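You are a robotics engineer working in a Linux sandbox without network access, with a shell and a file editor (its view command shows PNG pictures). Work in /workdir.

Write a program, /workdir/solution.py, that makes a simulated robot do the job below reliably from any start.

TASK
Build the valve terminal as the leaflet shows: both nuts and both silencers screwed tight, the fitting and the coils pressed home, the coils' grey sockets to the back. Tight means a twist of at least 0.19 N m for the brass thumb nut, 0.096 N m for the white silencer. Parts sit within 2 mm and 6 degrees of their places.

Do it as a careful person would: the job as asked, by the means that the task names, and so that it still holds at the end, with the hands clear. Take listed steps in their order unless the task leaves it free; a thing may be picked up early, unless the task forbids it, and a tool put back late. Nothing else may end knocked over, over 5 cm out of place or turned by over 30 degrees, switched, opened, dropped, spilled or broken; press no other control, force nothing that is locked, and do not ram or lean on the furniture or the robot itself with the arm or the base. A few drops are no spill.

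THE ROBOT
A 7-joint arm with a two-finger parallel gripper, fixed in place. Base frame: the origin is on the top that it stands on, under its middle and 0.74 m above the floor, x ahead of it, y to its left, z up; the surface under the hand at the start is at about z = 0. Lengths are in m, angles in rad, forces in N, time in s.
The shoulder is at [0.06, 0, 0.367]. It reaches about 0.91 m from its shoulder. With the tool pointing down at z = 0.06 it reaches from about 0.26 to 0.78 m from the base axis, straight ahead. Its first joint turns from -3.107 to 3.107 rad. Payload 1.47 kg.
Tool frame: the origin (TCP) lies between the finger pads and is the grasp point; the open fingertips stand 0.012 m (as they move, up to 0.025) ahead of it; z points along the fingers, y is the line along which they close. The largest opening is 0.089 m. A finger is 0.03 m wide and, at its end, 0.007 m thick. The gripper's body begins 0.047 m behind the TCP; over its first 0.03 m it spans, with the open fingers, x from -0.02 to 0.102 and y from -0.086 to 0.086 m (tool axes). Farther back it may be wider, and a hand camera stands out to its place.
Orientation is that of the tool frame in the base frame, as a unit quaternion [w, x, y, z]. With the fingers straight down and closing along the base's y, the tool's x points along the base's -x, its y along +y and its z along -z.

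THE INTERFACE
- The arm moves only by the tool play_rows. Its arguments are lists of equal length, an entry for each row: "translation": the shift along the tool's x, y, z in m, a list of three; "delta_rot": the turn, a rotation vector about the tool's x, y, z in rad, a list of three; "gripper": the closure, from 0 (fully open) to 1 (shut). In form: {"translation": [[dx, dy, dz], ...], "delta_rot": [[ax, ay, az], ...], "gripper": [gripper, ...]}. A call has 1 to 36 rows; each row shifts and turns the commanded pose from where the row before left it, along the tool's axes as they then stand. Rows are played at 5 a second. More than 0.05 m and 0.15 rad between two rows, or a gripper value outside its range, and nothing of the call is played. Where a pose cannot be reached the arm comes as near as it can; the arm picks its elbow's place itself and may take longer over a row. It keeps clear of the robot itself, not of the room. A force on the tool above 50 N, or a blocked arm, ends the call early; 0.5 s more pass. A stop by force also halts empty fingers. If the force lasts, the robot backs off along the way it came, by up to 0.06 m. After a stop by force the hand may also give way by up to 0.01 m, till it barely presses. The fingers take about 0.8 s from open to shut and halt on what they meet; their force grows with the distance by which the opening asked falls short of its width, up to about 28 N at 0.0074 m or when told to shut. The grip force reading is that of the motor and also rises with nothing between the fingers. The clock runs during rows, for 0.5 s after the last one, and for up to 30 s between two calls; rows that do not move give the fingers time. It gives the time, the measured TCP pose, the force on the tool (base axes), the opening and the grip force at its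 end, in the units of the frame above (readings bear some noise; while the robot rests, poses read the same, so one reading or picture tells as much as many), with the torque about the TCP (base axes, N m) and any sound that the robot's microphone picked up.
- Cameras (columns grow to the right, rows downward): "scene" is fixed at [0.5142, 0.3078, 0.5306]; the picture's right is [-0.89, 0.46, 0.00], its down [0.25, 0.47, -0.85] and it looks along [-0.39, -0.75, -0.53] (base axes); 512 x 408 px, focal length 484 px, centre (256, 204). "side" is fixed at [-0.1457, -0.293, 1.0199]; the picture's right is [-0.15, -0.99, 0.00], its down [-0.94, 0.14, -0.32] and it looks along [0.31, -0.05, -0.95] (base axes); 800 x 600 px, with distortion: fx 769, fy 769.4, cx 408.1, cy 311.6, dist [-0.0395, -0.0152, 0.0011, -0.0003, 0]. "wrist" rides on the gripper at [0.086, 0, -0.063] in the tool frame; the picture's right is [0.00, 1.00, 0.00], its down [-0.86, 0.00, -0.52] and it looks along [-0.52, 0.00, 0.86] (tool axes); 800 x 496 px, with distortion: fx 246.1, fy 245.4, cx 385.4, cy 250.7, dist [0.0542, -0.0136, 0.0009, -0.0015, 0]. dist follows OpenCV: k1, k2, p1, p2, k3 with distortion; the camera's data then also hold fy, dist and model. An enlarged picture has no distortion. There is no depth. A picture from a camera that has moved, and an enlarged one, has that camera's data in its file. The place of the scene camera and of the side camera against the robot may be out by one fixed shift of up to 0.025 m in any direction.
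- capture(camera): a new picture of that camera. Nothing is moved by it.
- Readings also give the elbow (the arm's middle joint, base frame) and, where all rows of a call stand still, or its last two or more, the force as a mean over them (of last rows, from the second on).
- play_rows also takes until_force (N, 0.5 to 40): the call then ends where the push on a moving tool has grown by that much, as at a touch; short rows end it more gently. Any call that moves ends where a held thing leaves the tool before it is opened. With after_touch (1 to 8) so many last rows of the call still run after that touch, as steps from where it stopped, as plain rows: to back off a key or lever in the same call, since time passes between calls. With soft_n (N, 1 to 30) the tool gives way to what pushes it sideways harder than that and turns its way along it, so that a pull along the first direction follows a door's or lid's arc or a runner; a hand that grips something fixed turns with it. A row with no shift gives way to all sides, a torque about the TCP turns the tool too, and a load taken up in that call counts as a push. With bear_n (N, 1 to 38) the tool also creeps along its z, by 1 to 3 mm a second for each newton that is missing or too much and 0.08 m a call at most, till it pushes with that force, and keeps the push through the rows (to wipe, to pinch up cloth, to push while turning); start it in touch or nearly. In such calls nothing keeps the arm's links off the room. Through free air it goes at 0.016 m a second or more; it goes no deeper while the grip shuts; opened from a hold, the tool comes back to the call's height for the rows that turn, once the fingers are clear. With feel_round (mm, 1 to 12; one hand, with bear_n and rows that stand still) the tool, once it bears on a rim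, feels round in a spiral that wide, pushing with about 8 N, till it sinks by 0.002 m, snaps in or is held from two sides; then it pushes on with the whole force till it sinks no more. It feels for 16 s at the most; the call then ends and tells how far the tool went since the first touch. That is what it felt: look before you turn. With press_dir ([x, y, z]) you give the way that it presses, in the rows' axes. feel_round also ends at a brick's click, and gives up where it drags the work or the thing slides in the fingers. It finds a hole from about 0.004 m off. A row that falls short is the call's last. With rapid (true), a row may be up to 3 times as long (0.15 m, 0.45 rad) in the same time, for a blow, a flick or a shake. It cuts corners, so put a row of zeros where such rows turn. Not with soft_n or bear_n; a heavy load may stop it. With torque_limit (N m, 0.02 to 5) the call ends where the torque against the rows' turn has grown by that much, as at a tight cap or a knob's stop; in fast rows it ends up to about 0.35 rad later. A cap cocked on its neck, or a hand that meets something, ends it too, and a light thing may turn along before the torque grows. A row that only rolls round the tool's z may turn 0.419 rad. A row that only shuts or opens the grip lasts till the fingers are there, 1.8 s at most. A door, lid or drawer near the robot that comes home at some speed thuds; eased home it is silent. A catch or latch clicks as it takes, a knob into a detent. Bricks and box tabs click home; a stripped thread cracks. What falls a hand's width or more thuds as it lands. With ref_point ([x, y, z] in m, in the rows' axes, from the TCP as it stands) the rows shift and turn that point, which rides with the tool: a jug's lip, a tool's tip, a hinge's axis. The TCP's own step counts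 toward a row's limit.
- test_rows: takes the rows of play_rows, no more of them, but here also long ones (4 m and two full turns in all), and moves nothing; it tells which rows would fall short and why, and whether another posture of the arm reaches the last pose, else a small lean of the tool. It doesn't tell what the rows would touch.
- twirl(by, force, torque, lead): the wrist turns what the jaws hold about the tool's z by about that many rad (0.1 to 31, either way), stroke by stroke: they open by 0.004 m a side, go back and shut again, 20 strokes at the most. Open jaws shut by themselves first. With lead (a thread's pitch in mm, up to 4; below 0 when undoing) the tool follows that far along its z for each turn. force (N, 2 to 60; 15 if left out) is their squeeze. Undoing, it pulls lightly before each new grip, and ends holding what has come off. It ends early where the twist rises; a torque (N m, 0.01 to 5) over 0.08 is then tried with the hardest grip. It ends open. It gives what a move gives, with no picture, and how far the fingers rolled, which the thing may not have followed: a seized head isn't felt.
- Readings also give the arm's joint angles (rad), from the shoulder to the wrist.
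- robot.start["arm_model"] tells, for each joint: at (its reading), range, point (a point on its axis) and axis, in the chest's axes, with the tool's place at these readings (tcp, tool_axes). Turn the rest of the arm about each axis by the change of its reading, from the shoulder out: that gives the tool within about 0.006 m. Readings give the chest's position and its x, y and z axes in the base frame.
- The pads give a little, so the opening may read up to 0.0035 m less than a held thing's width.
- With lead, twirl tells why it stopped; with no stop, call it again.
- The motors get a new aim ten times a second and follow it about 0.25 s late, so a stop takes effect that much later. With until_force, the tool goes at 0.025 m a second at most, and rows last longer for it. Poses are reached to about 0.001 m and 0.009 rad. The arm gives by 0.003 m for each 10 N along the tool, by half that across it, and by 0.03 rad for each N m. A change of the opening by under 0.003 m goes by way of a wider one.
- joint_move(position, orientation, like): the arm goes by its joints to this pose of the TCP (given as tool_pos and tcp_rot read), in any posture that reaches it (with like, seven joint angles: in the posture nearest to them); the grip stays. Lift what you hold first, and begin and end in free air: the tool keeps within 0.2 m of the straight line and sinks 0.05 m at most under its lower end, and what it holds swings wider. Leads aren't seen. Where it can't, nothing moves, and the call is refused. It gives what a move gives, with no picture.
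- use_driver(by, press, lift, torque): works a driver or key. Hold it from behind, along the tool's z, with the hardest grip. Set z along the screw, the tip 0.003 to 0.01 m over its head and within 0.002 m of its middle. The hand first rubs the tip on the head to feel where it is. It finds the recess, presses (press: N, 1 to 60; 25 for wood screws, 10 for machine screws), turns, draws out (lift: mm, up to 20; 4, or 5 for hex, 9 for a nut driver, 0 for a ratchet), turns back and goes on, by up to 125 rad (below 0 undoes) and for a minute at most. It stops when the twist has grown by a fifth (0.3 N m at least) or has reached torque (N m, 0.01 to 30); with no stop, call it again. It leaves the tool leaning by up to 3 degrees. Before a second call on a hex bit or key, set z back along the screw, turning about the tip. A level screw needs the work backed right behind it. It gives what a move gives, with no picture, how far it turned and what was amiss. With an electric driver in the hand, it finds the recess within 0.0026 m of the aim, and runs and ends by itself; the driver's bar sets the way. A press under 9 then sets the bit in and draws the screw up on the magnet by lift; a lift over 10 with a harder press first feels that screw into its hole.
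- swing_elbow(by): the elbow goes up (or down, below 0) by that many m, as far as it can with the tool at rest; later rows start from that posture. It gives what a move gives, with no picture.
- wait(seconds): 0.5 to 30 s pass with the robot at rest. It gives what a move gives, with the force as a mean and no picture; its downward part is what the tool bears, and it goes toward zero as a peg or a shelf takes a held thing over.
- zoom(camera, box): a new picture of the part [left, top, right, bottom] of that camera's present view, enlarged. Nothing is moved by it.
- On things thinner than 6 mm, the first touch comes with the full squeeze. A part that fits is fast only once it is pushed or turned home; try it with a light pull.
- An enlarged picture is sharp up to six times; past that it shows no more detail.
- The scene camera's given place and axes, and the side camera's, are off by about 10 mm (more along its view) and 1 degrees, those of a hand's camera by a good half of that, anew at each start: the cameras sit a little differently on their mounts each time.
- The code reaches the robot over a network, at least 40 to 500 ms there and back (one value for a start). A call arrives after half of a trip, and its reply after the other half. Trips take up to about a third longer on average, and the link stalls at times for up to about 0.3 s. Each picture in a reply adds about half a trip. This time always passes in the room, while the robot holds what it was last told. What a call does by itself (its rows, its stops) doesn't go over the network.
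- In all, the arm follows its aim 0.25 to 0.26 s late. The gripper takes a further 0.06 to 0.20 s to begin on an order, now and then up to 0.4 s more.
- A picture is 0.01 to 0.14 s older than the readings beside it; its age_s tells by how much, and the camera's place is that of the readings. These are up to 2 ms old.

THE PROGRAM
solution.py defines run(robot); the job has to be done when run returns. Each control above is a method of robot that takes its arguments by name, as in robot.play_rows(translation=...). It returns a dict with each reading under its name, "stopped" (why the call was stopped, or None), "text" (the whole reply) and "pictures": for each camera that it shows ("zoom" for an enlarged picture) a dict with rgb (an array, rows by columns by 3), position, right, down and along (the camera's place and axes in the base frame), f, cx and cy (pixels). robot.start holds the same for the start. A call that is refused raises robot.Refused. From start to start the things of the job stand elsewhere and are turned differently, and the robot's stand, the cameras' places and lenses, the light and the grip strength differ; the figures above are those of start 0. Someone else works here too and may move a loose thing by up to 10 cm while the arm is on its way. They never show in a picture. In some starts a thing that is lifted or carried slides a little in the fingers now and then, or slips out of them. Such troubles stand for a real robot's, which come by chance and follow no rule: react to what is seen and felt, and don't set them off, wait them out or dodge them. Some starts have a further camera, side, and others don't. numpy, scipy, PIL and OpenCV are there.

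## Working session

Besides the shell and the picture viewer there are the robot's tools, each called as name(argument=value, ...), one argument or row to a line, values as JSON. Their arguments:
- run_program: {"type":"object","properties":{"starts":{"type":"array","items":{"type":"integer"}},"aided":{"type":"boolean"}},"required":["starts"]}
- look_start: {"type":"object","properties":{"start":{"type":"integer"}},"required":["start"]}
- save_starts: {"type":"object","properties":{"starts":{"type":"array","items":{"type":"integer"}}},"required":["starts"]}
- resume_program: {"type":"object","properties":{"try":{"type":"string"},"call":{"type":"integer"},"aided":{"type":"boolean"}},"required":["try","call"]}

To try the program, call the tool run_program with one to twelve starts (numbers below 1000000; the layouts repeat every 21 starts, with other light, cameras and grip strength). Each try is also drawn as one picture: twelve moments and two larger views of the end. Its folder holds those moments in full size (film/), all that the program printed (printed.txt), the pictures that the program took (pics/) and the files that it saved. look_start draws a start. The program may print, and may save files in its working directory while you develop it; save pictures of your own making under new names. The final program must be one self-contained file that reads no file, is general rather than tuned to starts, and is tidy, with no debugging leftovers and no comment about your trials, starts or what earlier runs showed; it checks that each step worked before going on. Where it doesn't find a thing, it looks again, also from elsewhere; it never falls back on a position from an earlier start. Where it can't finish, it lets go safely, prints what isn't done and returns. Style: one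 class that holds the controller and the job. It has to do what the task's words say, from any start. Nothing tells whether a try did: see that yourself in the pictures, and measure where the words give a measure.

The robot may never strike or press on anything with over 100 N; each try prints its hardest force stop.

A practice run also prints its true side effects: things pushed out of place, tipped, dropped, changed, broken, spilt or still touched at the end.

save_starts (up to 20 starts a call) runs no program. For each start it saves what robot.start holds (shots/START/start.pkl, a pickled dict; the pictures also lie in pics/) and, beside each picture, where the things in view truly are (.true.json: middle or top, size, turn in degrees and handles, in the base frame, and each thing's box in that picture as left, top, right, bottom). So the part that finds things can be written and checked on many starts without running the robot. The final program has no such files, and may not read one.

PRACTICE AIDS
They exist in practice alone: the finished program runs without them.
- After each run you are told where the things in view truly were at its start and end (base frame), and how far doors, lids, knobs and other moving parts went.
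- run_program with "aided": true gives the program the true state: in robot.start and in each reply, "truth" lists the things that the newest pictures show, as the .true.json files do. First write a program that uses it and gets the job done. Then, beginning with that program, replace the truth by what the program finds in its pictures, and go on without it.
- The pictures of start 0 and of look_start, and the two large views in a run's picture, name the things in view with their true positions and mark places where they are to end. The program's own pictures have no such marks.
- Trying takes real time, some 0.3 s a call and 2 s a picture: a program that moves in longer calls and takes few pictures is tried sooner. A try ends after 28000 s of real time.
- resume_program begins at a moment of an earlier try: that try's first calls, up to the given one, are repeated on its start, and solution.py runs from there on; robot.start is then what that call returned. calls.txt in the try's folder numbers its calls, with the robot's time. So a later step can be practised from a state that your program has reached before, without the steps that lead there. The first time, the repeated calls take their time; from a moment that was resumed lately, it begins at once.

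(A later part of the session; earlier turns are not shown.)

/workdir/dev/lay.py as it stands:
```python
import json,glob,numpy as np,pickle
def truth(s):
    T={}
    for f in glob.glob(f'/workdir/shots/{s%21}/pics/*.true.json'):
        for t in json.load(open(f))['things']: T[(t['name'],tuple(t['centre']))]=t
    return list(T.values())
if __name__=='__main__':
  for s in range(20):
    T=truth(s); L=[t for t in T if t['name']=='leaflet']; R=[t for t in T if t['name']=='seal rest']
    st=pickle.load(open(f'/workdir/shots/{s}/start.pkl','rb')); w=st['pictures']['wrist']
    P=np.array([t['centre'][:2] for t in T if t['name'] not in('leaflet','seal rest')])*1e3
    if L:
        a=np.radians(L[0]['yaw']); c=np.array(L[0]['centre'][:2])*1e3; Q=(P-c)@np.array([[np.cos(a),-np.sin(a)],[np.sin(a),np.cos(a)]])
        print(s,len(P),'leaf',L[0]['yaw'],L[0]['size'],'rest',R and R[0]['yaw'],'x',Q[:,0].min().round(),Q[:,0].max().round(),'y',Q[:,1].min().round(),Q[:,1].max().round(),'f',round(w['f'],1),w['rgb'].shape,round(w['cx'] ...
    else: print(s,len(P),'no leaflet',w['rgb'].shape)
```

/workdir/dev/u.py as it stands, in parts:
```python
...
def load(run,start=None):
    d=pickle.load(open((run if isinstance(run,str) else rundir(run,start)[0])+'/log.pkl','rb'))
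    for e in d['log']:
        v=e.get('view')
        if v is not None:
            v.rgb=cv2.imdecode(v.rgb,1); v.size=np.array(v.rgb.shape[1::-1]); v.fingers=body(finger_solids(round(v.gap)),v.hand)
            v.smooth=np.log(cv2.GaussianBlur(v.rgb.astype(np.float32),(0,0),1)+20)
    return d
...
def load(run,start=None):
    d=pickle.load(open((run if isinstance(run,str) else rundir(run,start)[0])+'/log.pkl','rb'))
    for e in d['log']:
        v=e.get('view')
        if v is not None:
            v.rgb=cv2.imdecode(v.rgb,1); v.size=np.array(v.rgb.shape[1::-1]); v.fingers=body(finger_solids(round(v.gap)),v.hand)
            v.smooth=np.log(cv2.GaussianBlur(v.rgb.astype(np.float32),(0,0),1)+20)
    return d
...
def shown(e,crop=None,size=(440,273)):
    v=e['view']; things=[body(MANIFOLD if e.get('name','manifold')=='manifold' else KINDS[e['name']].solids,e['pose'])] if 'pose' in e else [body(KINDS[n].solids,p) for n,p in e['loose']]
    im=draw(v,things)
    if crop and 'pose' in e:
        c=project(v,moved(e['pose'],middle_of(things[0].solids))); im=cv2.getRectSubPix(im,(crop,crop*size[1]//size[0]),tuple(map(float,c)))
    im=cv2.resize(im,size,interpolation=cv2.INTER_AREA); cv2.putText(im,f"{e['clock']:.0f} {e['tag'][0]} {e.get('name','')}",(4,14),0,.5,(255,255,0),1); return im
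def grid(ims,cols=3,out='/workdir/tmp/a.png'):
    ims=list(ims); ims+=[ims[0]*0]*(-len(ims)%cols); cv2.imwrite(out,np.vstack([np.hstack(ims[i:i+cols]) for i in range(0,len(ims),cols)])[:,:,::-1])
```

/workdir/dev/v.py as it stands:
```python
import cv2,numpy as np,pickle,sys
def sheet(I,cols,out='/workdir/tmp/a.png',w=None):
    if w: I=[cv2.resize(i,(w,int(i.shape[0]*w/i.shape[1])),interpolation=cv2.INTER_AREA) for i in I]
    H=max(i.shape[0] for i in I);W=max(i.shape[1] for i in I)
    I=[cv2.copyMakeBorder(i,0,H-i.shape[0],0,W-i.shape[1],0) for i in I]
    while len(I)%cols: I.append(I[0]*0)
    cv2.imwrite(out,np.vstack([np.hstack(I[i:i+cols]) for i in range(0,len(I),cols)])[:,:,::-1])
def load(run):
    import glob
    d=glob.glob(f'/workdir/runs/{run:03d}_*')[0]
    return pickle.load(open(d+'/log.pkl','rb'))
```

run_program(
  starts=[4,16,17,0,6,8],
)

```text
start 4: the program ran to its end; ended at 1362 s after 610 calls; force stops 0; side effects: none; picture: runs/025_start4/film.png
truly, at the start (base frame, m): green seal plate middle [0.302, 0.078, 0.018], turned -48.0 degrees; blue valve middle [0.352, -0.236, 0.029], turned 115.0 degrees; green seal plate middle [0.338, 0.038, 0.018], turned -48.0 degrees; red valve middle [0.269, 0.167, 0.029], turned -179.0 degrees; green seal plate middle [0.374, -0.003, 0.018], turned -48.0 degrees; yellow valve middle [0.336, -0.113, 0.029], turned -166.0 degrees; clamp bar middle [0.564, -0.023, 0.006], turned 141.0 degrees; black solenoid coil middle [0.522, -0.343, 0.013], turned -15.0 degrees; black solenoid coil middle [0.492, -0.292, 0.013], turned -8.0 degrees; black solenoid coil middle [0.652, -0.495, 0.013], turned 94.0 degrees; brass thumb nut middle [0.419, -0.278, 0.011], turned -126.0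 degrees; brass thumb nut middle [0.632, -0.164, 0.011], turned -99.0 degrees; white silencer middle [0.72, -0.499, 0.022], turned -114.0 degrees; white silencer middle [0.584, -0.402, 0.022], turned 28.0 degrees; blue supply fitting middle [0.594, -0.284, 0.018], turned -82.0 degrees
truly, at the end (base frame, m): green seal plate middle [0.551, -0.198, 0.032], turned -45.0 degrees; blue valve middle [0.498, -0.144, 0.062], turned -44.0 degrees; green seal plate middle [0.526, -0.171, 0.032], turned -45.0 degrees; red valve middle [0.526, -0.171, 0.062], turned -45.0 degrees; green seal plate middle [0.498, -0.145, 0.032], turned -45.0 degrees; yellow valve middle [0.553, -0.198, 0.062], turned -45.0 degrees; clamp bar middle [0.516, -0.181, 0.069], turned 135.0 degrees; black solenoid coil middle [0.54, -0.156, 0.076], turned -45.0 degrees; black solenoid coil middle [0.513, -0.129, 0.076], turned -44.0 degrees; black solenoid coil middle [0.567, -0.183, 0.076], turned -45.0 degrees; brass thumb nut middle [0.563, -0.227, 0.086], turned -120.0 degrees; brass thumb nut middle [0.469, -0.134, 0.086], turned -141.0 degrees; white silencer middle [0.603, -0.241, 0.045], turned -112.0 degrees; white silencer middle [0.456, -0.094, 0.045], turned 53.0 degrees; blue supply fitting middle [0.492, -0.108, 0.035], turned 9.0 degrees; fitting holder middle [0.684, -0.373, 0.007], turned -45.0 degrees
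The valve terminal is built.
real 893 cpu 93

start 16: the program ran to its end; ended at 1448 s after 674 calls; force stops 0; side effects: none; picture: runs/025_start16/film.png
truly, at the start (base frame, m): green seal plate middle [0.206, 0.055, 0.018], turned -93.0 degrees; blue valve middle [0.37, 0.075, 0.029], turned -9.0 degrees; green seal plate middle [0.203, 0.001, 0.018], turned -93.0 degrees; red valve middle [0.047, -0.284, 0.029], turned -151.0 degrees; green seal plate middle [0.2, -0.053, 0.018], turned -93.0 degrees; yellow valve middle [0.088, -0.389, 0.029], turned -62.0 degrees; clamp bar middle [0.373, -0.193, 0.006], turned 89.0 degrees; black solenoid coil middle [0.254, -0.669, 0.013], turned 76.0 degrees; black solenoid coil middle [0.309, -0.645, 0.013], turned 136.0 degrees; black solenoid coil middle [0.048, -0.543, 0.013], turned -46.0 degrees; brass thumb nut middle [0.245, -0.468, 0.011], turned -36.0 degrees; brass thumb nut middle [0.296, -0.23, 0.011], turned 166.0 degrees; white silencer middle [0.105, -0.527, 0.022], turned -95.0 degrees; white silencer middle [0.297, -0.524, 0.022], turned 64.0 degrees; blue supply fitting middle [0.295, -0.352, 0.014], turned 97.0 degrees; fitting holder middle [0.17, -0.548, 0.007], turned -90.0 degrees
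truly, at the end (base frame, m): green seal plate middle [0.2, -0.331, 0.032], turned -90.0 degrees; blue valve middle [0.2, -0.254, 0.062], turned -89.0 degrees; green seal plate middle [0.2, -0.293, 0.032], turned -90.0 degrees; red valve middle [0.2, -0.292, 0.062], turned -89.0 degrees; green seal plate middle [0.2, -0.255, 0.032], turned -90.0 degrees; yellow valve middle [0.2, -0.331, 0.062], turned -90.0 degrees; clamp bar middle [0.187, -0.292, 0.069], turned 90.0 degrees; black solenoid coil middle [0.221, -0.331, 0.076], turned -90.0 degrees; black solenoid coil middle [0.221, -0.292, 0.076], turned -89.0 degrees; black solenoid coil middle [0.221, -0.254, 0.076], turned -90.0 degrees; brass thumb nut middle [0.187, -0.227, 0.086], turned -33.0 degrees; brass thumb nut middle [0.187, -0.359, 0.086], turned 125.0 degrees; white silencer middle [0.206, -0.396, 0.045], turned -71.0 degrees; white silencer middle [0.206, -0.188, 0.045], turned 67.0 degrees; blue supply fitting middle [0.221, -0.224, 0.035], turned -64.0 degrees; fitting holder middle [0.17, -0.548, 0.007], turned -90.0 degrees
Trouble: the fitting is not where it was.
The valve terminal is built.
real 923 cpu 88

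start 17: the program ran to its end; ended at 712 s after 341 calls; force stops 0; side effects: none; picture: runs/025_start17/film.png
truly, at the start (base frame, m): green seal plate middle [0.312, 0.129, 0.018], turned -15.0 degrees; blue valve middle [0.303, 0.315, 0.029], turned 69.0 degrees; green seal plate middle [0.364, 0.115, 0.018], turned -15.0 degrees; red valve middle [0.38, -0.19, 0.029], turned -26.0 degrees; green seal plate middle [0.416, 0.101, 0.018], turned -15.0 degrees; yellow valve middle [0.184, -0.038, 0.029], turned 103.0 degrees; clamp bar middle [0.498, 0.012, 0.006], turned -104.0 degrees; black solenoid coil middle [0.733, -0.156, 0.013], turned 54.0 degrees; black solenoid coil middle [0.688, -0.276, 0.013], turned 52.0 degrees; black solenoid coil middle [0.718, -0.348, 0.013], turned 94.0 degrees; brass thumb nut middle [0.411, -0.265, 0.011], turned -42.0 degrees; brass thumb nut middle [0.8, -0.211, 0.011], turned -1.0 degrees; white silencer middle [0.626, -0.085, 0.022], turned 137.0 degrees; white silencer middle [0.617, -0.199, 0.022], turned 95.0 degrees; blue supply fitting middle [0.52, -0.362, 0.014], turned -109.0 degrees; seal rest middle [0.364, 0.115, 0.008], turned -15.0 degrees
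truly, at the end (base frame, m): green seal plate middle [0.312, 0.129, 0.018], turned -15.0 degrees; blue valve middle [0.303, 0.315, 0.029], turned 69.0 degrees; green seal plate middle [0.364, 0.115, 0.018], turned -15.0 degrees; red valve middle [0.38, -0.19, 0.029], turned -26.0 degrees; green seal plate middle [0.416, 0.101, 0.018], turned -15.0 degrees; yellow valve middle [0.184, -0.038, 0.029], turned 103.0 degrees; clamp bar middle [0.498, 0.012, 0.006], turned -104.0 degrees; black solenoid coil middle [0.733, -0.156, 0.013], turned 54.0 degrees; black solenoid coil middle [0.688, -0.276, 0.013], turned 52.0 degrees; black solenoid coil middle [0.718, -0.348, 0.013], turned 94.0 degrees; brass thumb nut middle [0.411, -0.265, 0.011], turned -42.0 degrees; brass thumb nut middle [0.8, -0.211, 0.011], turned -1.0 degrees; white silencer middle [0.385, -0.023, 0.045], turned 144.0 degrees; white silencer middle [0.434, 0.056, 0.01], turned 112.0 degrees; blue supply fitting middle [0.421, -0.038, 0.035], turned -42.0 degrees; fitting holder middle [0.614, -0.302, 0.007], turned -45.0 degrees
Trouble: the silencer slipped out of the fingers.
Trouble: no way was found to take the silencer.
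Trouble: no way was found to take the silencer.
Trouble: no way was found to take the silencer.
Trouble: no way was found to take the silencer.
Trouble: no way was found to take the silencer.
Trouble: no way was found to take the silencer.
Trouble: no way was found to take the silencer.
Trouble: no way was found to take the silencer.
Not done: silencer, plate, plate, plate, blue valve, red valve, yellow valve, bar, nut, nut, coil, coil, coil.
real 574 cpu 123

start 0: the program ran to its end; ended at 1477 s after 737 calls; force stops 0; side effects: none; picture: runs/025_start0/film.png
truly, at the start (base frame, m): green seal plate middle [0.239, -0.03, 0.018], turned -92.0 degrees; blue valve middle [0.259, -0.215, 0.029], turned 26.0 degrees; green seal plate middle [0.237, -0.084, 0.018], turned -92.0 degrees; red valve middle [0.11, -0.339, 0.029], turned -48.0 degrees; green seal plate middle [0.235, -0.138, 0.018], turned -92.0 degrees; yellow valve middle [0.379, -0.047, 0.029], turned 53.0 degrees; clamp bar middle [0.302, -0.344, 0.006], turned -92.0 degrees; black solenoid coil middle [0.051, -0.396, 0.013], turned 88.0 degrees; black solenoid coil middle [0.353, -0.318, 0.013], turned 76.0 degrees; black solenoid coil middle [0.268, -0.61, 0.013], turned -42.0 degrees; brass thumb nut middle [0.071, -0.512, 0.011], turned 141.0 degrees; brass thumb nut middle [0.194, -0.783, 0.011], turned 69.0 degrees; white silencer middle [0.259, -0.337, 0.022], turned -40.0 degrees; white silencer middle [0.294, -0.473, 0.022], turned 24.0 degrees; blue supply fitting middle [-0.015, -0.595, 0.014], turned -1.0 degrees; leaflet middle [0.498, -0.381, 0.133], turned -93.0 degrees
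truly, at the end (base frame, m): green seal plate middle [0.2, -0.38, 0.032], turned -90.0 degrees; blue valve middle [0.2, -0.304, 0.062], turned -89.0 degrees; green seal plate middle [0.2, -0.342, 0.032], turned -90.0 degrees; red valve middle [0.199, -0.342, 0.062], turned -89.0 degrees; green seal plate middle [0.2, -0.304, 0.032], turned -90.0 degrees; yellow valve middle [0.2, -0.381, 0.062], turned -90.0 degrees; clamp bar middle [0.187, -0.343, 0.069], turned -90.0 degrees; black solenoid coil middle [0.221, -0.304, 0.076], turned -90.0 degrees; black solenoid coil middle [0.22, -0.342, 0.076], turned -90.0 degrees; black solenoid coil middle [0.221, -0.381, 0.076], turned -90.0 degrees; brass thumb nut middle [0.187, -0.277, 0.086], turned 147.0 degrees; brass thumb nut middle [0.187, -0.409, 0.086], turned 64.0 degrees; white silencer middle [0.206, -0.239, 0.045], turned -106.0 degrees; white silencer middle [0.206, -0.447, 0.045], turned 4.0 degrees; blue supply fitting middle [0.221, -0.275, 0.035], turned 63.0 degrees; leaflet middle [0.498, -0.381, 0.133], turned -93.0 degrees
Trouble: the fitting is not where it was.
Trouble: no way was found to take the fitting.
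Trouble: no way was found to take the fitting.
Trouble: no way was found to take the fitting.
Trouble: the plate cannot be put on as it sits in the fingers.
Trouble: the nut slipped out of the fingers.
The valve terminal is built.
real 1011 cpu 114

start 6: the program ran to its end; ended at 1565 s after 704 calls; force stops 0; side effects: none; picture: runs/025_start6/film.png
truly, at the start (base frame, m): green seal plate middle [0.197, 0.093, 0.018], turned -21.0 degrees; blue valve middle [0.396, 0.005, 0.029], turned -148.0 degrees; green seal plate middle [0.248, 0.074, 0.018], turned -21.0 degrees; red valve middle [0.252, -0.162, 0.029], turned -129.0 degrees; green seal plate middle [0.298, 0.054, 0.018], turned -21.0 degrees; yellow valve middle [0.39, -0.268, 0.029], turned -117.0 degrees; clamp bar middle [0.51, -0.052, 0.006], turned 164.0 degrees; black solenoid coil middle [0.639, -0.174, 0.013], turned 86.0 degrees; black solenoid coil middle [0.509, -0.453, 0.013], turned -69.0 degrees; black solenoid coil middle [0.661, -0.307, 0.013], turned -176.0 degrees; brass thumb nut middle [0.726, -0.448, 0.011], turned -132.0 degrees; brass thumb nut middle [0.479, -0.356, 0.011], turned -84.0 degrees; white silencer middle [0.684, -0.417, 0.022], turned -109.0 degrees; white silencer middle [0.782, -0.333, 0.022], turned -89.0 degrees; blue supply fitting middle [0.616, -0.123, 0.014], turned -101.0 degrees; fitting holder middle [0.578, -0.337, 0.007], turned -45.0 degrees
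truly, at the end (base frame, m): green seal plate middle [0.446, -0.162, 0.032], turned -45.0 degrees; blue valve middle [0.392, -0.109, 0.062], turned -44.0 degrees; green seal plate middle [0.418, -0.136, 0.032], turned -45.0 degrees; red valve middle [0.418, -0.136, 0.062], turned -45.0 degrees; green seal plate middle [0.392, -0.109, 0.032], turned -45.0 degrees; yellow valve middle [0.446, -0.163, 0.062], turned -45.0 degrees; clamp bar middle [0.411, -0.145, 0.069], turned 135.0 degrees; black solenoid coil middle [0.461, -0.148, 0.076], turned -45.0 degrees; black solenoid coil middle [0.433, -0.121, 0.076], turned -44.0 degrees; black solenoid coil middle [0.406, -0.094, 0.076], turned -44.0 degrees; brass thumb nut middle [0.457, -0.192, 0.086], turned -151.0 degrees; brass thumb nut middle [0.363, -0.098, 0.086], turned -80.0 degrees; white silencer middle [0.35, -0.058, 0.045], turned -106.0 degrees; white silencer middle [0.497, -0.205, 0.045], turned -98.0 degrees; blue supply fitting middle [0.386, -0.073, 0.035], turned -56.0 degrees; leaflet middle [0.632, 0.064, 0.133], turned -44.0 degrees
Trouble: the coil slipped out of the fingers.
The valve terminal is built.
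real 1118 cpu 194

start 8: the program ran to its end; ended at 708 s after 382 calls; force stops 0; side effects: none; picture: runs/025_start8/film.png
truly, at the start (base frame, m): green seal plate middle [0.642, 0.302, 0.018], turned -125.0 degrees; blue valve middle [0.764, 0.21, 0.029], turned -120.0 degrees; green seal plate middle [0.612, 0.258, 0.018], turned -125.0 degrees; red valve middle [0.34, 0.124, 0.029], turned 57.0 degrees; green seal plate middle [0.581, 0.213, 0.018], turned -125.0 degrees; yellow valve middle [0.458, -0.04, 0.029], turned 136.0 degrees; clamp bar middle [0.66, 0.122, 0.006], turned -152.0 degrees; black solenoid coil middle [0.315, -0.164, 0.013], turned 123.0 degrees; black solenoid coil middle [0.401, -0.151, 0.013], turned -75.0 degrees; black solenoid coil middle [0.285, 0.102, 0.013], turned 38.0 degrees; brass thumb nut middle [0.529, -0.003, 0.011], turned 98.0 degrees; brass thumb nut middle [0.369, -0.212, 0.011], turned 34.0 degrees; white silencer middle [0.241, -0.326, 0.022], turned -137.0 degrees; white silencer middle [0.45, -0.107, 0.022], turned 100.0 degrees; blue supply fitting middle [0.279, -0.113, 0.014], turned -49.0 degrees; seal rest middle [0.612, 0.258, 0.008], turned -125.0 degrees
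truly, at the end (base frame, m): green seal plate middle [0.366, 0.015, 0.036], turned 79.0 degrees; blue valve middle [0.764, 0.21, 0.029], turned -120.0 degrees; green seal plate middle [0.394, 0.041, 0.032], turned -135.0 degrees; red valve middle [0.34, 0.124, 0.029], turned 57.0 degrees; green seal plate middle [0.421, 0.068, 0.032], turned -135.0 degrees; yellow valve middle [0.458, -0.04, 0.029], turned 136.0 degrees; clamp bar middle [0.66, 0.122, 0.006], turned -152.0 degrees; black solenoid coil middle [0.315, -0.164, 0.013], turned 123.0 degrees; black solenoid coil middle [0.401, -0.151, 0.013], turned -75.0 degrees; black solenoid coil middle [0.285, 0.102, 0.013], turned 38.0 degrees; brass thumb nut middle [0.529, -0.003, 0.011], turned 98.0 degrees; brass thumb nut middle [0.369, -0.212, 0.011], turned 34.0 degrees; white silencer middle [0.325, -0.037, 0.045], turned -44.0 degrees; white silencer middle [0.472, 0.11, 0.045], turned 147.0 degrees; blue supply fitting middle [0.457, 0.074, 0.035], turned -48.0 degrees; fitting holder middle [0.193, -0.118, 0.007], turned -135.0 degrees
Trouble: the plate slipped out of the fingers.
Trouble: no way was found to take the plate.
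Trouble: no way was found to take the plate.
Trouble: no way was found to take the plate.
Trouble: no way was found to take the plate.
Trouble: no way was found to take the plate.
Trouble: the plate cannot be put on as it sits in the fingers.
Trouble: the plate slipped out of the fingers.
Not done: plate, blue valve, red valve, yellow valve, bar, nut, nut, coil, coil, coil.
real 549 cpu 90
```

```bash
cd /workdir; grep -n "slipped" -B6 -A22 runs/025_start17/trace.txt | cut -c1-170; grep -n "slipped" -B5 -A60 runs/025_start8/trace.txt | cut -c1-170 | head -90
```

```text
33-[147] pushed 0.169 [-2.1, 0.4, 6.2] True
34-[151] VERIFY fitting [ 0.   -0.01  0.07] [-0.08  0.    0.  ] 0.836
35-[157] inspect silencer [ 615.79 -199.19    0.  ] 0.861
36-[157] plan silencer -9.967 -1 pitch 0.0 roll 0 side 0 room 7 width 19.7
37-[165] near silencer [ 0.02  0.06 -0.15] 0.705
38-[177] held silencer [-0.39 -0.   38.25] gap 20.0
39:[187] TROUBLE the silencer slipped out of the fingers 
40-[192] inspect silencer [625.22 -84.83   0.  ] 0.872
41-[192] plan silencer -9.955 -1 pitch 0.0 roll 0 side 0 room 7 width 19.7
42-[199] near silencer [-0.02 -0.02 -0.05] 0.722
43-[210] held silencer [ 0.09 -0.   37.73] gap 19.9
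44-[218] steady 0.718
45-[218] seat [-0.07  0.01 -0.17] [-0.23 -0.18 -0.68] 0.711
46-[226] depth 4.114 need 3.2 [-0.16  0.34] [0.0, 0.4, -1.1]
47-[318] twirl 0.14 [0.54 0.74 0.89] 29.6 ['fingers rolled: 0.559', 'strokes: 2', 'stopped: the twist at the wrist rose to the torque asked for']
48-[332] twirl 0.157 [ 0.14 -0.26 -1.01] 30.7 ['fingers rolled: 0.035', 'strokes: 2', 'stopped: the twist at the wrist rose to the torque asked for']
49-[335] VERIFY silencer [ 0.01  0.01 -0.32] [ 0.03 -0.03 -0.  ] 0.67
50-[344] found silencer 1.224 [413.95  45.84   9.48] 0.011
51-[347] inspect silencer [413.99  46.05  10.35] 0.759
52-[351] stereo silencer [413.89  46.14   9.32] 90.571 0.657
53-[386] TROUBLE no way was found to take the silencer 
54-[392] inspect silencer [413.87  45.86  10.43] 0.759
55-[396] stereo silencer [413.86  45.78  11.1 ] 91.695 0.749
56-[432] TROUBLE no way was found to take the silencer 
57-[438] inspect silencer [413.75  45.69  10.69] 0.789
58-[442] stereo silencer [413.74  45.73  10.2 ] 91.284 0.715
59-[478] TROUBLE no way was found to take the silencer 
60-[483] inspect silencer [413.81  46.    10.83] 0.752
61-[488] stereo silencer [413.75  46.03  10.04] 90.682 0.658
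72-[447] VERIFY plate [ 0.01  0.01 -0.78] [ 0.05 -0.2   0.07] 0.654
73-[450] inspect plate [642.68 301.58  15.94] 0.846
74-[450] plan plate -9.804 -1 pitch 0.0 roll 0 side 0 room 7 width 58
75-[458] near plate [ 0.01 -0.03  0.17] 0.833
76-[463] held plate [-0.71  0.   20.51] gap 58.1
77:[466] TROUBLE the plate slipped out of the fingers 
78-[470] found plate 1.238 [666.92 280.05  15.89] 1.0
79-[472] inspect plate [666.89 280.03  15.86] 0.445
80-[473] stereo plate [666.25 281.     8.02] 3.46 0.508
81-[496] TROUBLE no way was found to take the plate 
82-[502] inspect plate [666.07 280.98   8.02] 0.475
83-[504] stereo plate [666.39 281.04   8.46] 3.082 0.457
84-[528] TROUBLE no way was found to take the plate 
85-[535] inspect plate [666.29 281.03   8.48] 0.487
86-[537] stereo plate [665.91 281.7    4.66] 2.644 0.516
87-[562] TROUBLE no way was found to take the plate 
88-[570] inspect plate [665.87 281.26   4.65] 0.491
89-[571] stereo plate [666.52 281.03   8.11] 2.05 0.417
90-[596] TROUBLE no way was found to take the plate 
91-[604] inspect plate [666.19 280.9    8.12] 0.479
92-[605] stereo plate [665.95 281.48   4.04] 3.08 0.498
93-[630] TROUBLE no way was found to take the plate 
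94-[636] inspect plate [665.88 281.29   4.03] 0.514
95-[639] stereo plate [666.53 280.7    9.14] 2.443 0.491
96-[639] plan plate -3.761 -1 pitch 0.0 roll 0 side -11 room 7 width 23
97-[648] near plate [ 0.05 -0.02  0.56] 0.329
98-[653] held plate [-10.66  -0.    24.26] gap 23.0
99-[662] steady 0.227
100-[662] slid? [-0.47 -0.   -1.06] [ -0.   -19.14   0.  ] 0.539
101-[662] SLIP
102-[665] TROUBLE the plate cannot be put on as it sits in the fingers 
103-[668] steady 0.589
104-[677] set down plate [377.52 234.87   2.95] 1.0
105-[682] inspect plate [377.52 234.81   0.04] 0.846
106-[682] plan plate -8.672 -1 pitch 0.0 roll 0 side 0 room 7 width 58
107-[691] near plate [ 0.14  0.05 -0.11] 0.771
108-[700] held plate [-0.09  0.   21.34] gap 58.0
109:[707] TROUBLE the plate slipped out of the fingers 
```

```bash
cd /workdir; cat > tmp/st.py <<'E'
exec(open('/workdir/dev/u.py').read())
ims=[]
d=load(25,17); L=[e for e in d['log'] if e['tag'][0] in('inspect','stereo') and e['name']=='silencer']
ims+=[shown(e,crop=600) for e in L[2:5]]
d=load(25,8); L=[e for e in d['log'] if e['tag'][0] in('inspect','stereo','near','steady','slid?') and e['name']=='plate']
print([(round(e['clock']),e['tag'][0]) for e in L])
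ims+=[shown(e,crop=500) for e in L[8:10]+L[-4:]]
grid(ims[:9],3)
E
python3 tmp/st.py
```

```text
[(382, 'inspect'), (389, 'near'), (401, 'steady'), (416, 'inspect'), (423, 'near'), (436, 'steady'), (450, 'inspect'), (458, 'near'), (472, 'inspect'), (473, 'stereo'), (502, 'inspect'), (504, 'stereo'), (535, 'inspect'), (537, 'stereo'), (570, 'inspect'), (571, 'stereo'), (604, 'inspect'), (605, 'stereo'), (636, 'inspect'), (639, 'stereo'), (648, 'near'), (662, 'steady'), (662, 'slid?'), (668, 'steady'), (682, 'inspect'), (691, 'near')]
```

View /workdir/tmp/a.png

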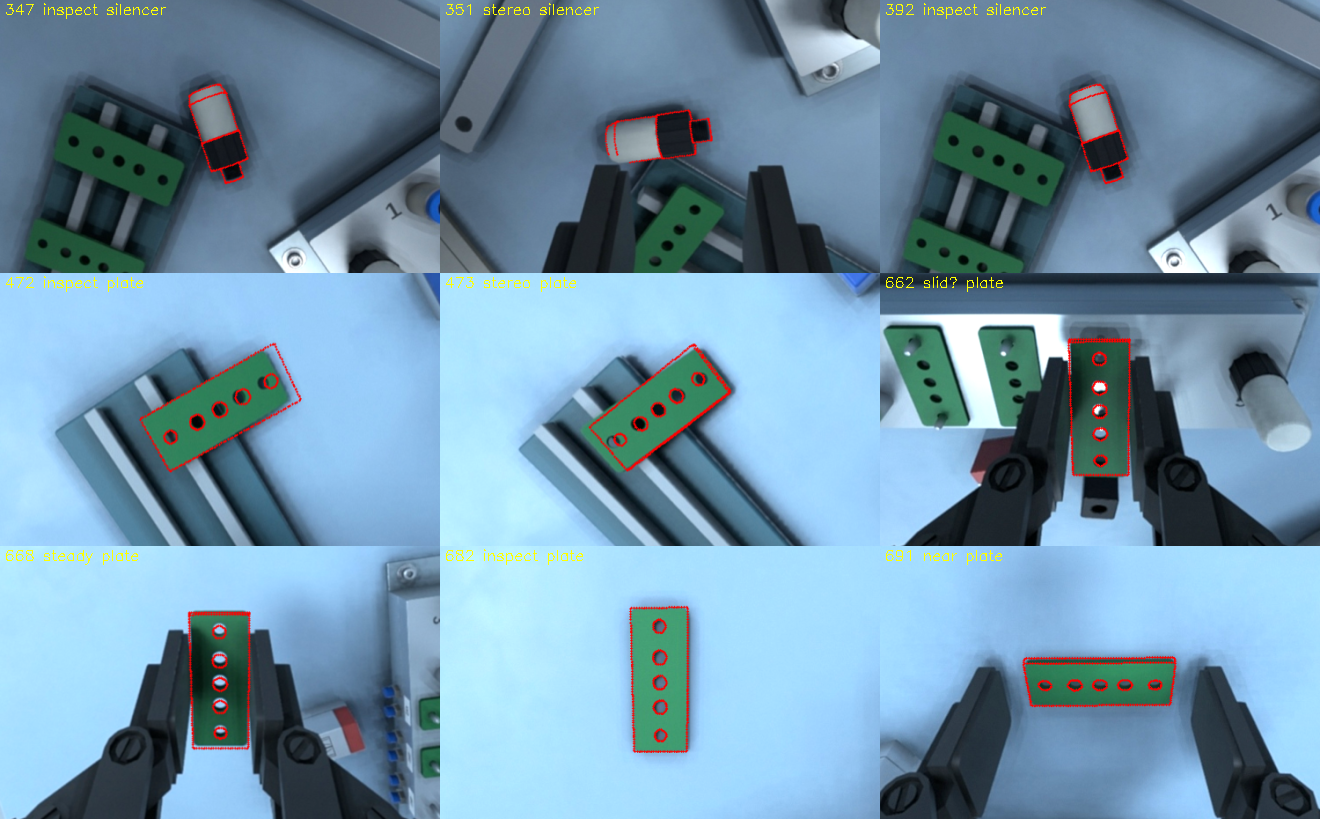

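```bash
cd /workdir; grep -n "TROUBLE" -B4 -A5 runs/025_start0/trace.txt | cut -c1-150 | head -90; grep -n "slipped" -B2 -A32 runs/025_start6/trace.txt | cut -c1-150; for s in 0 6 8 17; do grep -B4 "slipped" runs/025_start$s/full.txt | cut -c1-110; done
```

```text
24-[60] found silencer 1.422 [ 259.39 -337.15    0.02] 1.0
25-[93] inspect fitting [ -14.11 -594.64   -0.01] 1.0
26-[93] plan fitting -9.95 -1 pitch 0.0 roll 0 side 0 room 7 width 15
27-[101] near fitting [-0.01 -0.    0.02] 0.0
28:[101] TROUBLE the fitting is not where it was 
29-[103] still fitting 0.128
30-[103] found fitting 1.459 [  -9.93 -505.87    5.62] 0.017
31-[105] inspect fitting [ -10.52 -506.54    4.42] 0.714
32-[107] stereo fitting [ -10.51 -506.49    1.6 ] 91.039 0.717
33:[139] TROUBLE no way was found to take the fitting 
34-[143] inspect fitting [ -10.75 -506.76    2.77] 0.701
35-[145] stereo fitting [ -11.78 -506.49    3.99] 92.923 0.6
36:[174] TROUBLE no way was found to take the fitting 
37-[178] inspect fitting [ -10.53 -506.66    3.66] 0.687
38-[181] stereo fitting [ -11.85 -506.49    4.24] 91.68 0.608
39:[212] TROUBLE no way was found to take the fitting 
40-[217] inspect fitting [ -10.72 -506.94    3.84] 0.692
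41-[219] stereo fitting [ -10.81 -507.13    5.43] 84.67 0.595
42-[219] plan fitting 6.334 0 pitch -33.0 roll 0 side 2 room 7 width 15
43-[233] near fitting [0.39 0.09 1.83] 0.593
44-[239] held fitting [-12.65   0.    37.11] gap 14.3
--
98-[676] held plate [12.03  0.   20.47] gap 58.2
99-[684] steady 0.369
100-[684] slid? [5.18 0.04 6.47] [-0.   18.44  0.  ] 0.616
101-[684] SLIP
102:[688] TROUBLE the plate cannot be put on as it sits in the fingers 
103-[691] steady 0.78
104-[701] set down plate [ -49.29 -366.47    7.65] 1.0
105-[710] inspect plate [ -49.73 -369.93    0.07] 0.955
106-[710] plan plate -9.298 -1 pitch 0.0 roll 0 side 0 room 7 width 58
107-[718] near plate [-0.02  0.03  0.15] 0.818
--
160-[1108] plan nut 2.218 0 pitch 25.0 roll 0 side 0 room 7 width 24.7
161-[1116] near nut [-0.04  0.25  0.37] 0.692
162-[1122] held nut [-6.71  0.   34.48] gap 25.0
163-[1127] steady 0.705
164:[1133] TROUBLE the nut slipped out of the fingers 
165-[1136] found nut 1.769 [  76.89 -494.85   -0.  ] 1.0
166-[1137] inspect nut [  76.54 -494.4    -0.02] 0.958
167-[1137] plan nut -9.987 -1 pitch 0.0 roll 0 side 0 room 7 width 24.7
168-[1144] near nut [ 0.03 -0.06 -0.67] 0.948
169-[1153] held nut [ 0.29  0.   35.75] gap 24.4
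169-[1305] held coil [ 6.47  0.   39.17] gap 22.9
170-[1310] > joint_move [ 465.7  -111.69  159.25] [-0.2, 0.7, -0.2] 12.8 the held thing left the tool; the commanded pose is now the measured one ['he
171:[1311] TROUBLE the coil slipped out of the fingers 
172-[1314] inspect coil [ 659.23 -301.04    0.06] 0.835
173-[1314] plan coil -7.186 -1 pitch 0.0 roll 0 side -6 room 7 width 22.6
174-[1321] near coil [ 0.32  0.01 -0.01] 0.713
175-[1327] held coil [-5.93 -0.   39.93] gap 22.5
176-[1334] steady 0.735
177-[1334] seat [ 0.03 -0.11 -0.33] [-0.15 -0.15 -1.75] 0.46
178-[1343] depth 11.267 need 7.0 [ 0.51 -0.57] [-0.1, 0.3, -0.9]
179-[1347] > play_rows [406.87 -92.99 103.34] [1.1, 2.2, 1.6] 22.5 stopped in row 13: the force on the tool changed by as much as was asked; the comma
180-[1347] pushed 0.733 [1.1, 2.2, 1.6] True
181-[1350] VERIFY coil [-0.   -0.02  0.63] [-0.08  0.   -0.  ] 0.711
182-[1355] inspect coil [ 503.57 -453.36    0.05] 0.707
183-[1355] plan coil -9.534 -1 pitch 0.0 roll 0 side 0 room 7 width 22.6
184-[1362] near coil [-0.2  -0.33  0.28] 0.618
185-[1368] held coil [ 0.06  0.   39.23] gap 22.6
186-[1375] steady 0.723
187-[1375] seat [ 0.12 -0.47 -0.78] [-0.22 -0.06 -0.7 ] 0.479
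188-[1381] depth 11.722 need 7.0 [0.07 0.13] [-0.7, 0.4, -0.5]
189-[1384] > play_rows [ 429.12 -124.35  102.43] [-0.6, 0.7, 5.3] 22.6 None ['heard: snap']
190-[1384] pushed 0.978 [-0.6, 0.7, 5.3] True
191-[1388] VERIFY coil [ 0.   -0.02 -0.62] [-0.12 -0.02  0.01] 0.744
192-[1520] found coil 1.643 [ 580.74 -151.56    0.02] 1.0
193-[1529] inspect coil [ 579.14 -150.74    0.05] 0.759
194-[1529] plan coil -7.375 -1 pitch 0.0 roll 0 side 6 room 7 width 22.6
195-[1536] near coil [-0.3  -0.17  0.03] 0.661
196-[1542] held coil [ 5.55 -0.   39.82] gap 22.9
197-[1547] steady 0.963
198-[1547] seat [-0.13  0.71 -0.15] [0.06 0.2  1.11] 0.409
199-[1556] depth 11.259 need 7.0 [ 0.14 -0.04] [-0.3, -0.2, -0.9]
200-[1560] > play_rows [ 460.83 -146.24  103.6 ] [-0.7, 0.1, -0.4] 22.9 stopped in row 13: the force on the tool changed by as much as was asked; the 
201-[1560] pushed 0.941 [-0.7, 0.1, -0.4] True
202-[1563] VERIFY coil [0.   0.04 0.79] [ 0.15 -0.    0.  ] 0.784
[1128] > joint_move [  75.8  -483.87  119.69] [0.9, 0.2, -0.5] 25.0 None []
[1128] miss [ 0.23 -0.35 -0.05] [ 5.4  -0.14  0.96]
[1132] > play_rows [  76.1  -484.17   73.59] [0.0, -0.3, -0.5] 14.7 stopped in row 14: the held thing left the
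[1133] > play_rows [  76.1  -484.17   73.59] [0.3, -0.5, 0.3] 28.6 None []
[1133] TROUBLE the nut slipped out of the fingers 
[1305] held coil [ 6.47  0.   39.17] gap 22.9
[1307] > play_rows [ 638.9  -173.29  151.65] [1.0, 0.1, -0.3] 22.9 None []
[1310] > joint_move [ 465.7  -111.69  159.25] [-0.2, 0.7, -0.2] 12.8 the held thing left the tool; the command
[1311] > play_rows [ 466.2  -111.89  159.65] [-0.8, 0.3, 0.0] 26.7 None []
[1311] TROUBLE the coil slipped out of the fingers 
[463] > play_rows [643.16 302.08  36.62] [-0.1, 0.1, 0.1] 58.1 None []
[463] held plate [-0.71  0.   20.51] gap 58.1
[465] > play_rows [643.66 301.88 115.52] [0.9, 0.2, 1.8] 48.4 stopped in row 3: the held thing left the tool; 
[466] > play_rows [641.46 300.78 111.62] [-0.2, -0.4, -0.1] 62.1 None []
[466] TROUBLE the plate slipped out of the fingers 
--
[702] > play_rows [376.63 234.36 125.07] [-0.2, 0.3, 0.0] 58.0 None []
[703] > joint_move [367.63  13.76 123.57] [-0.9, -0.4, -0.2] 58.0 None []
[705] > play_rows [367.83  13.06 100.27] [0.3, 0.3, -0.4] 48.5 stopped in row 8: the held thing left the tool;
[707] > play_rows [367.83  13.16 100.17] [-0.4, -1.0, -0.1] 62.4 None []
[707] TROUBLE the plate slipped out of the fingers 
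[180] > joint_move [519.71 -96.33 140.9 ] [0.0, 0.4, -0.4] 20.0 None []
[182] > joint_move [384.01 -22.53 130.  ] [-0.3, 0.1, -0.8] 20.0 None []
[185] > play_rows [384.11 -23.33  82.8 ] [-0.3, -0.2, -0.3] 9.7 stopped in row 14: the held thing left the too
[187] > play_rows [384.31 -23.33  82.8 ] [0.4, -0.3, -1.4] 23.7 None []
[187] TROUBLE the silencer slipped out of the fingers 
```

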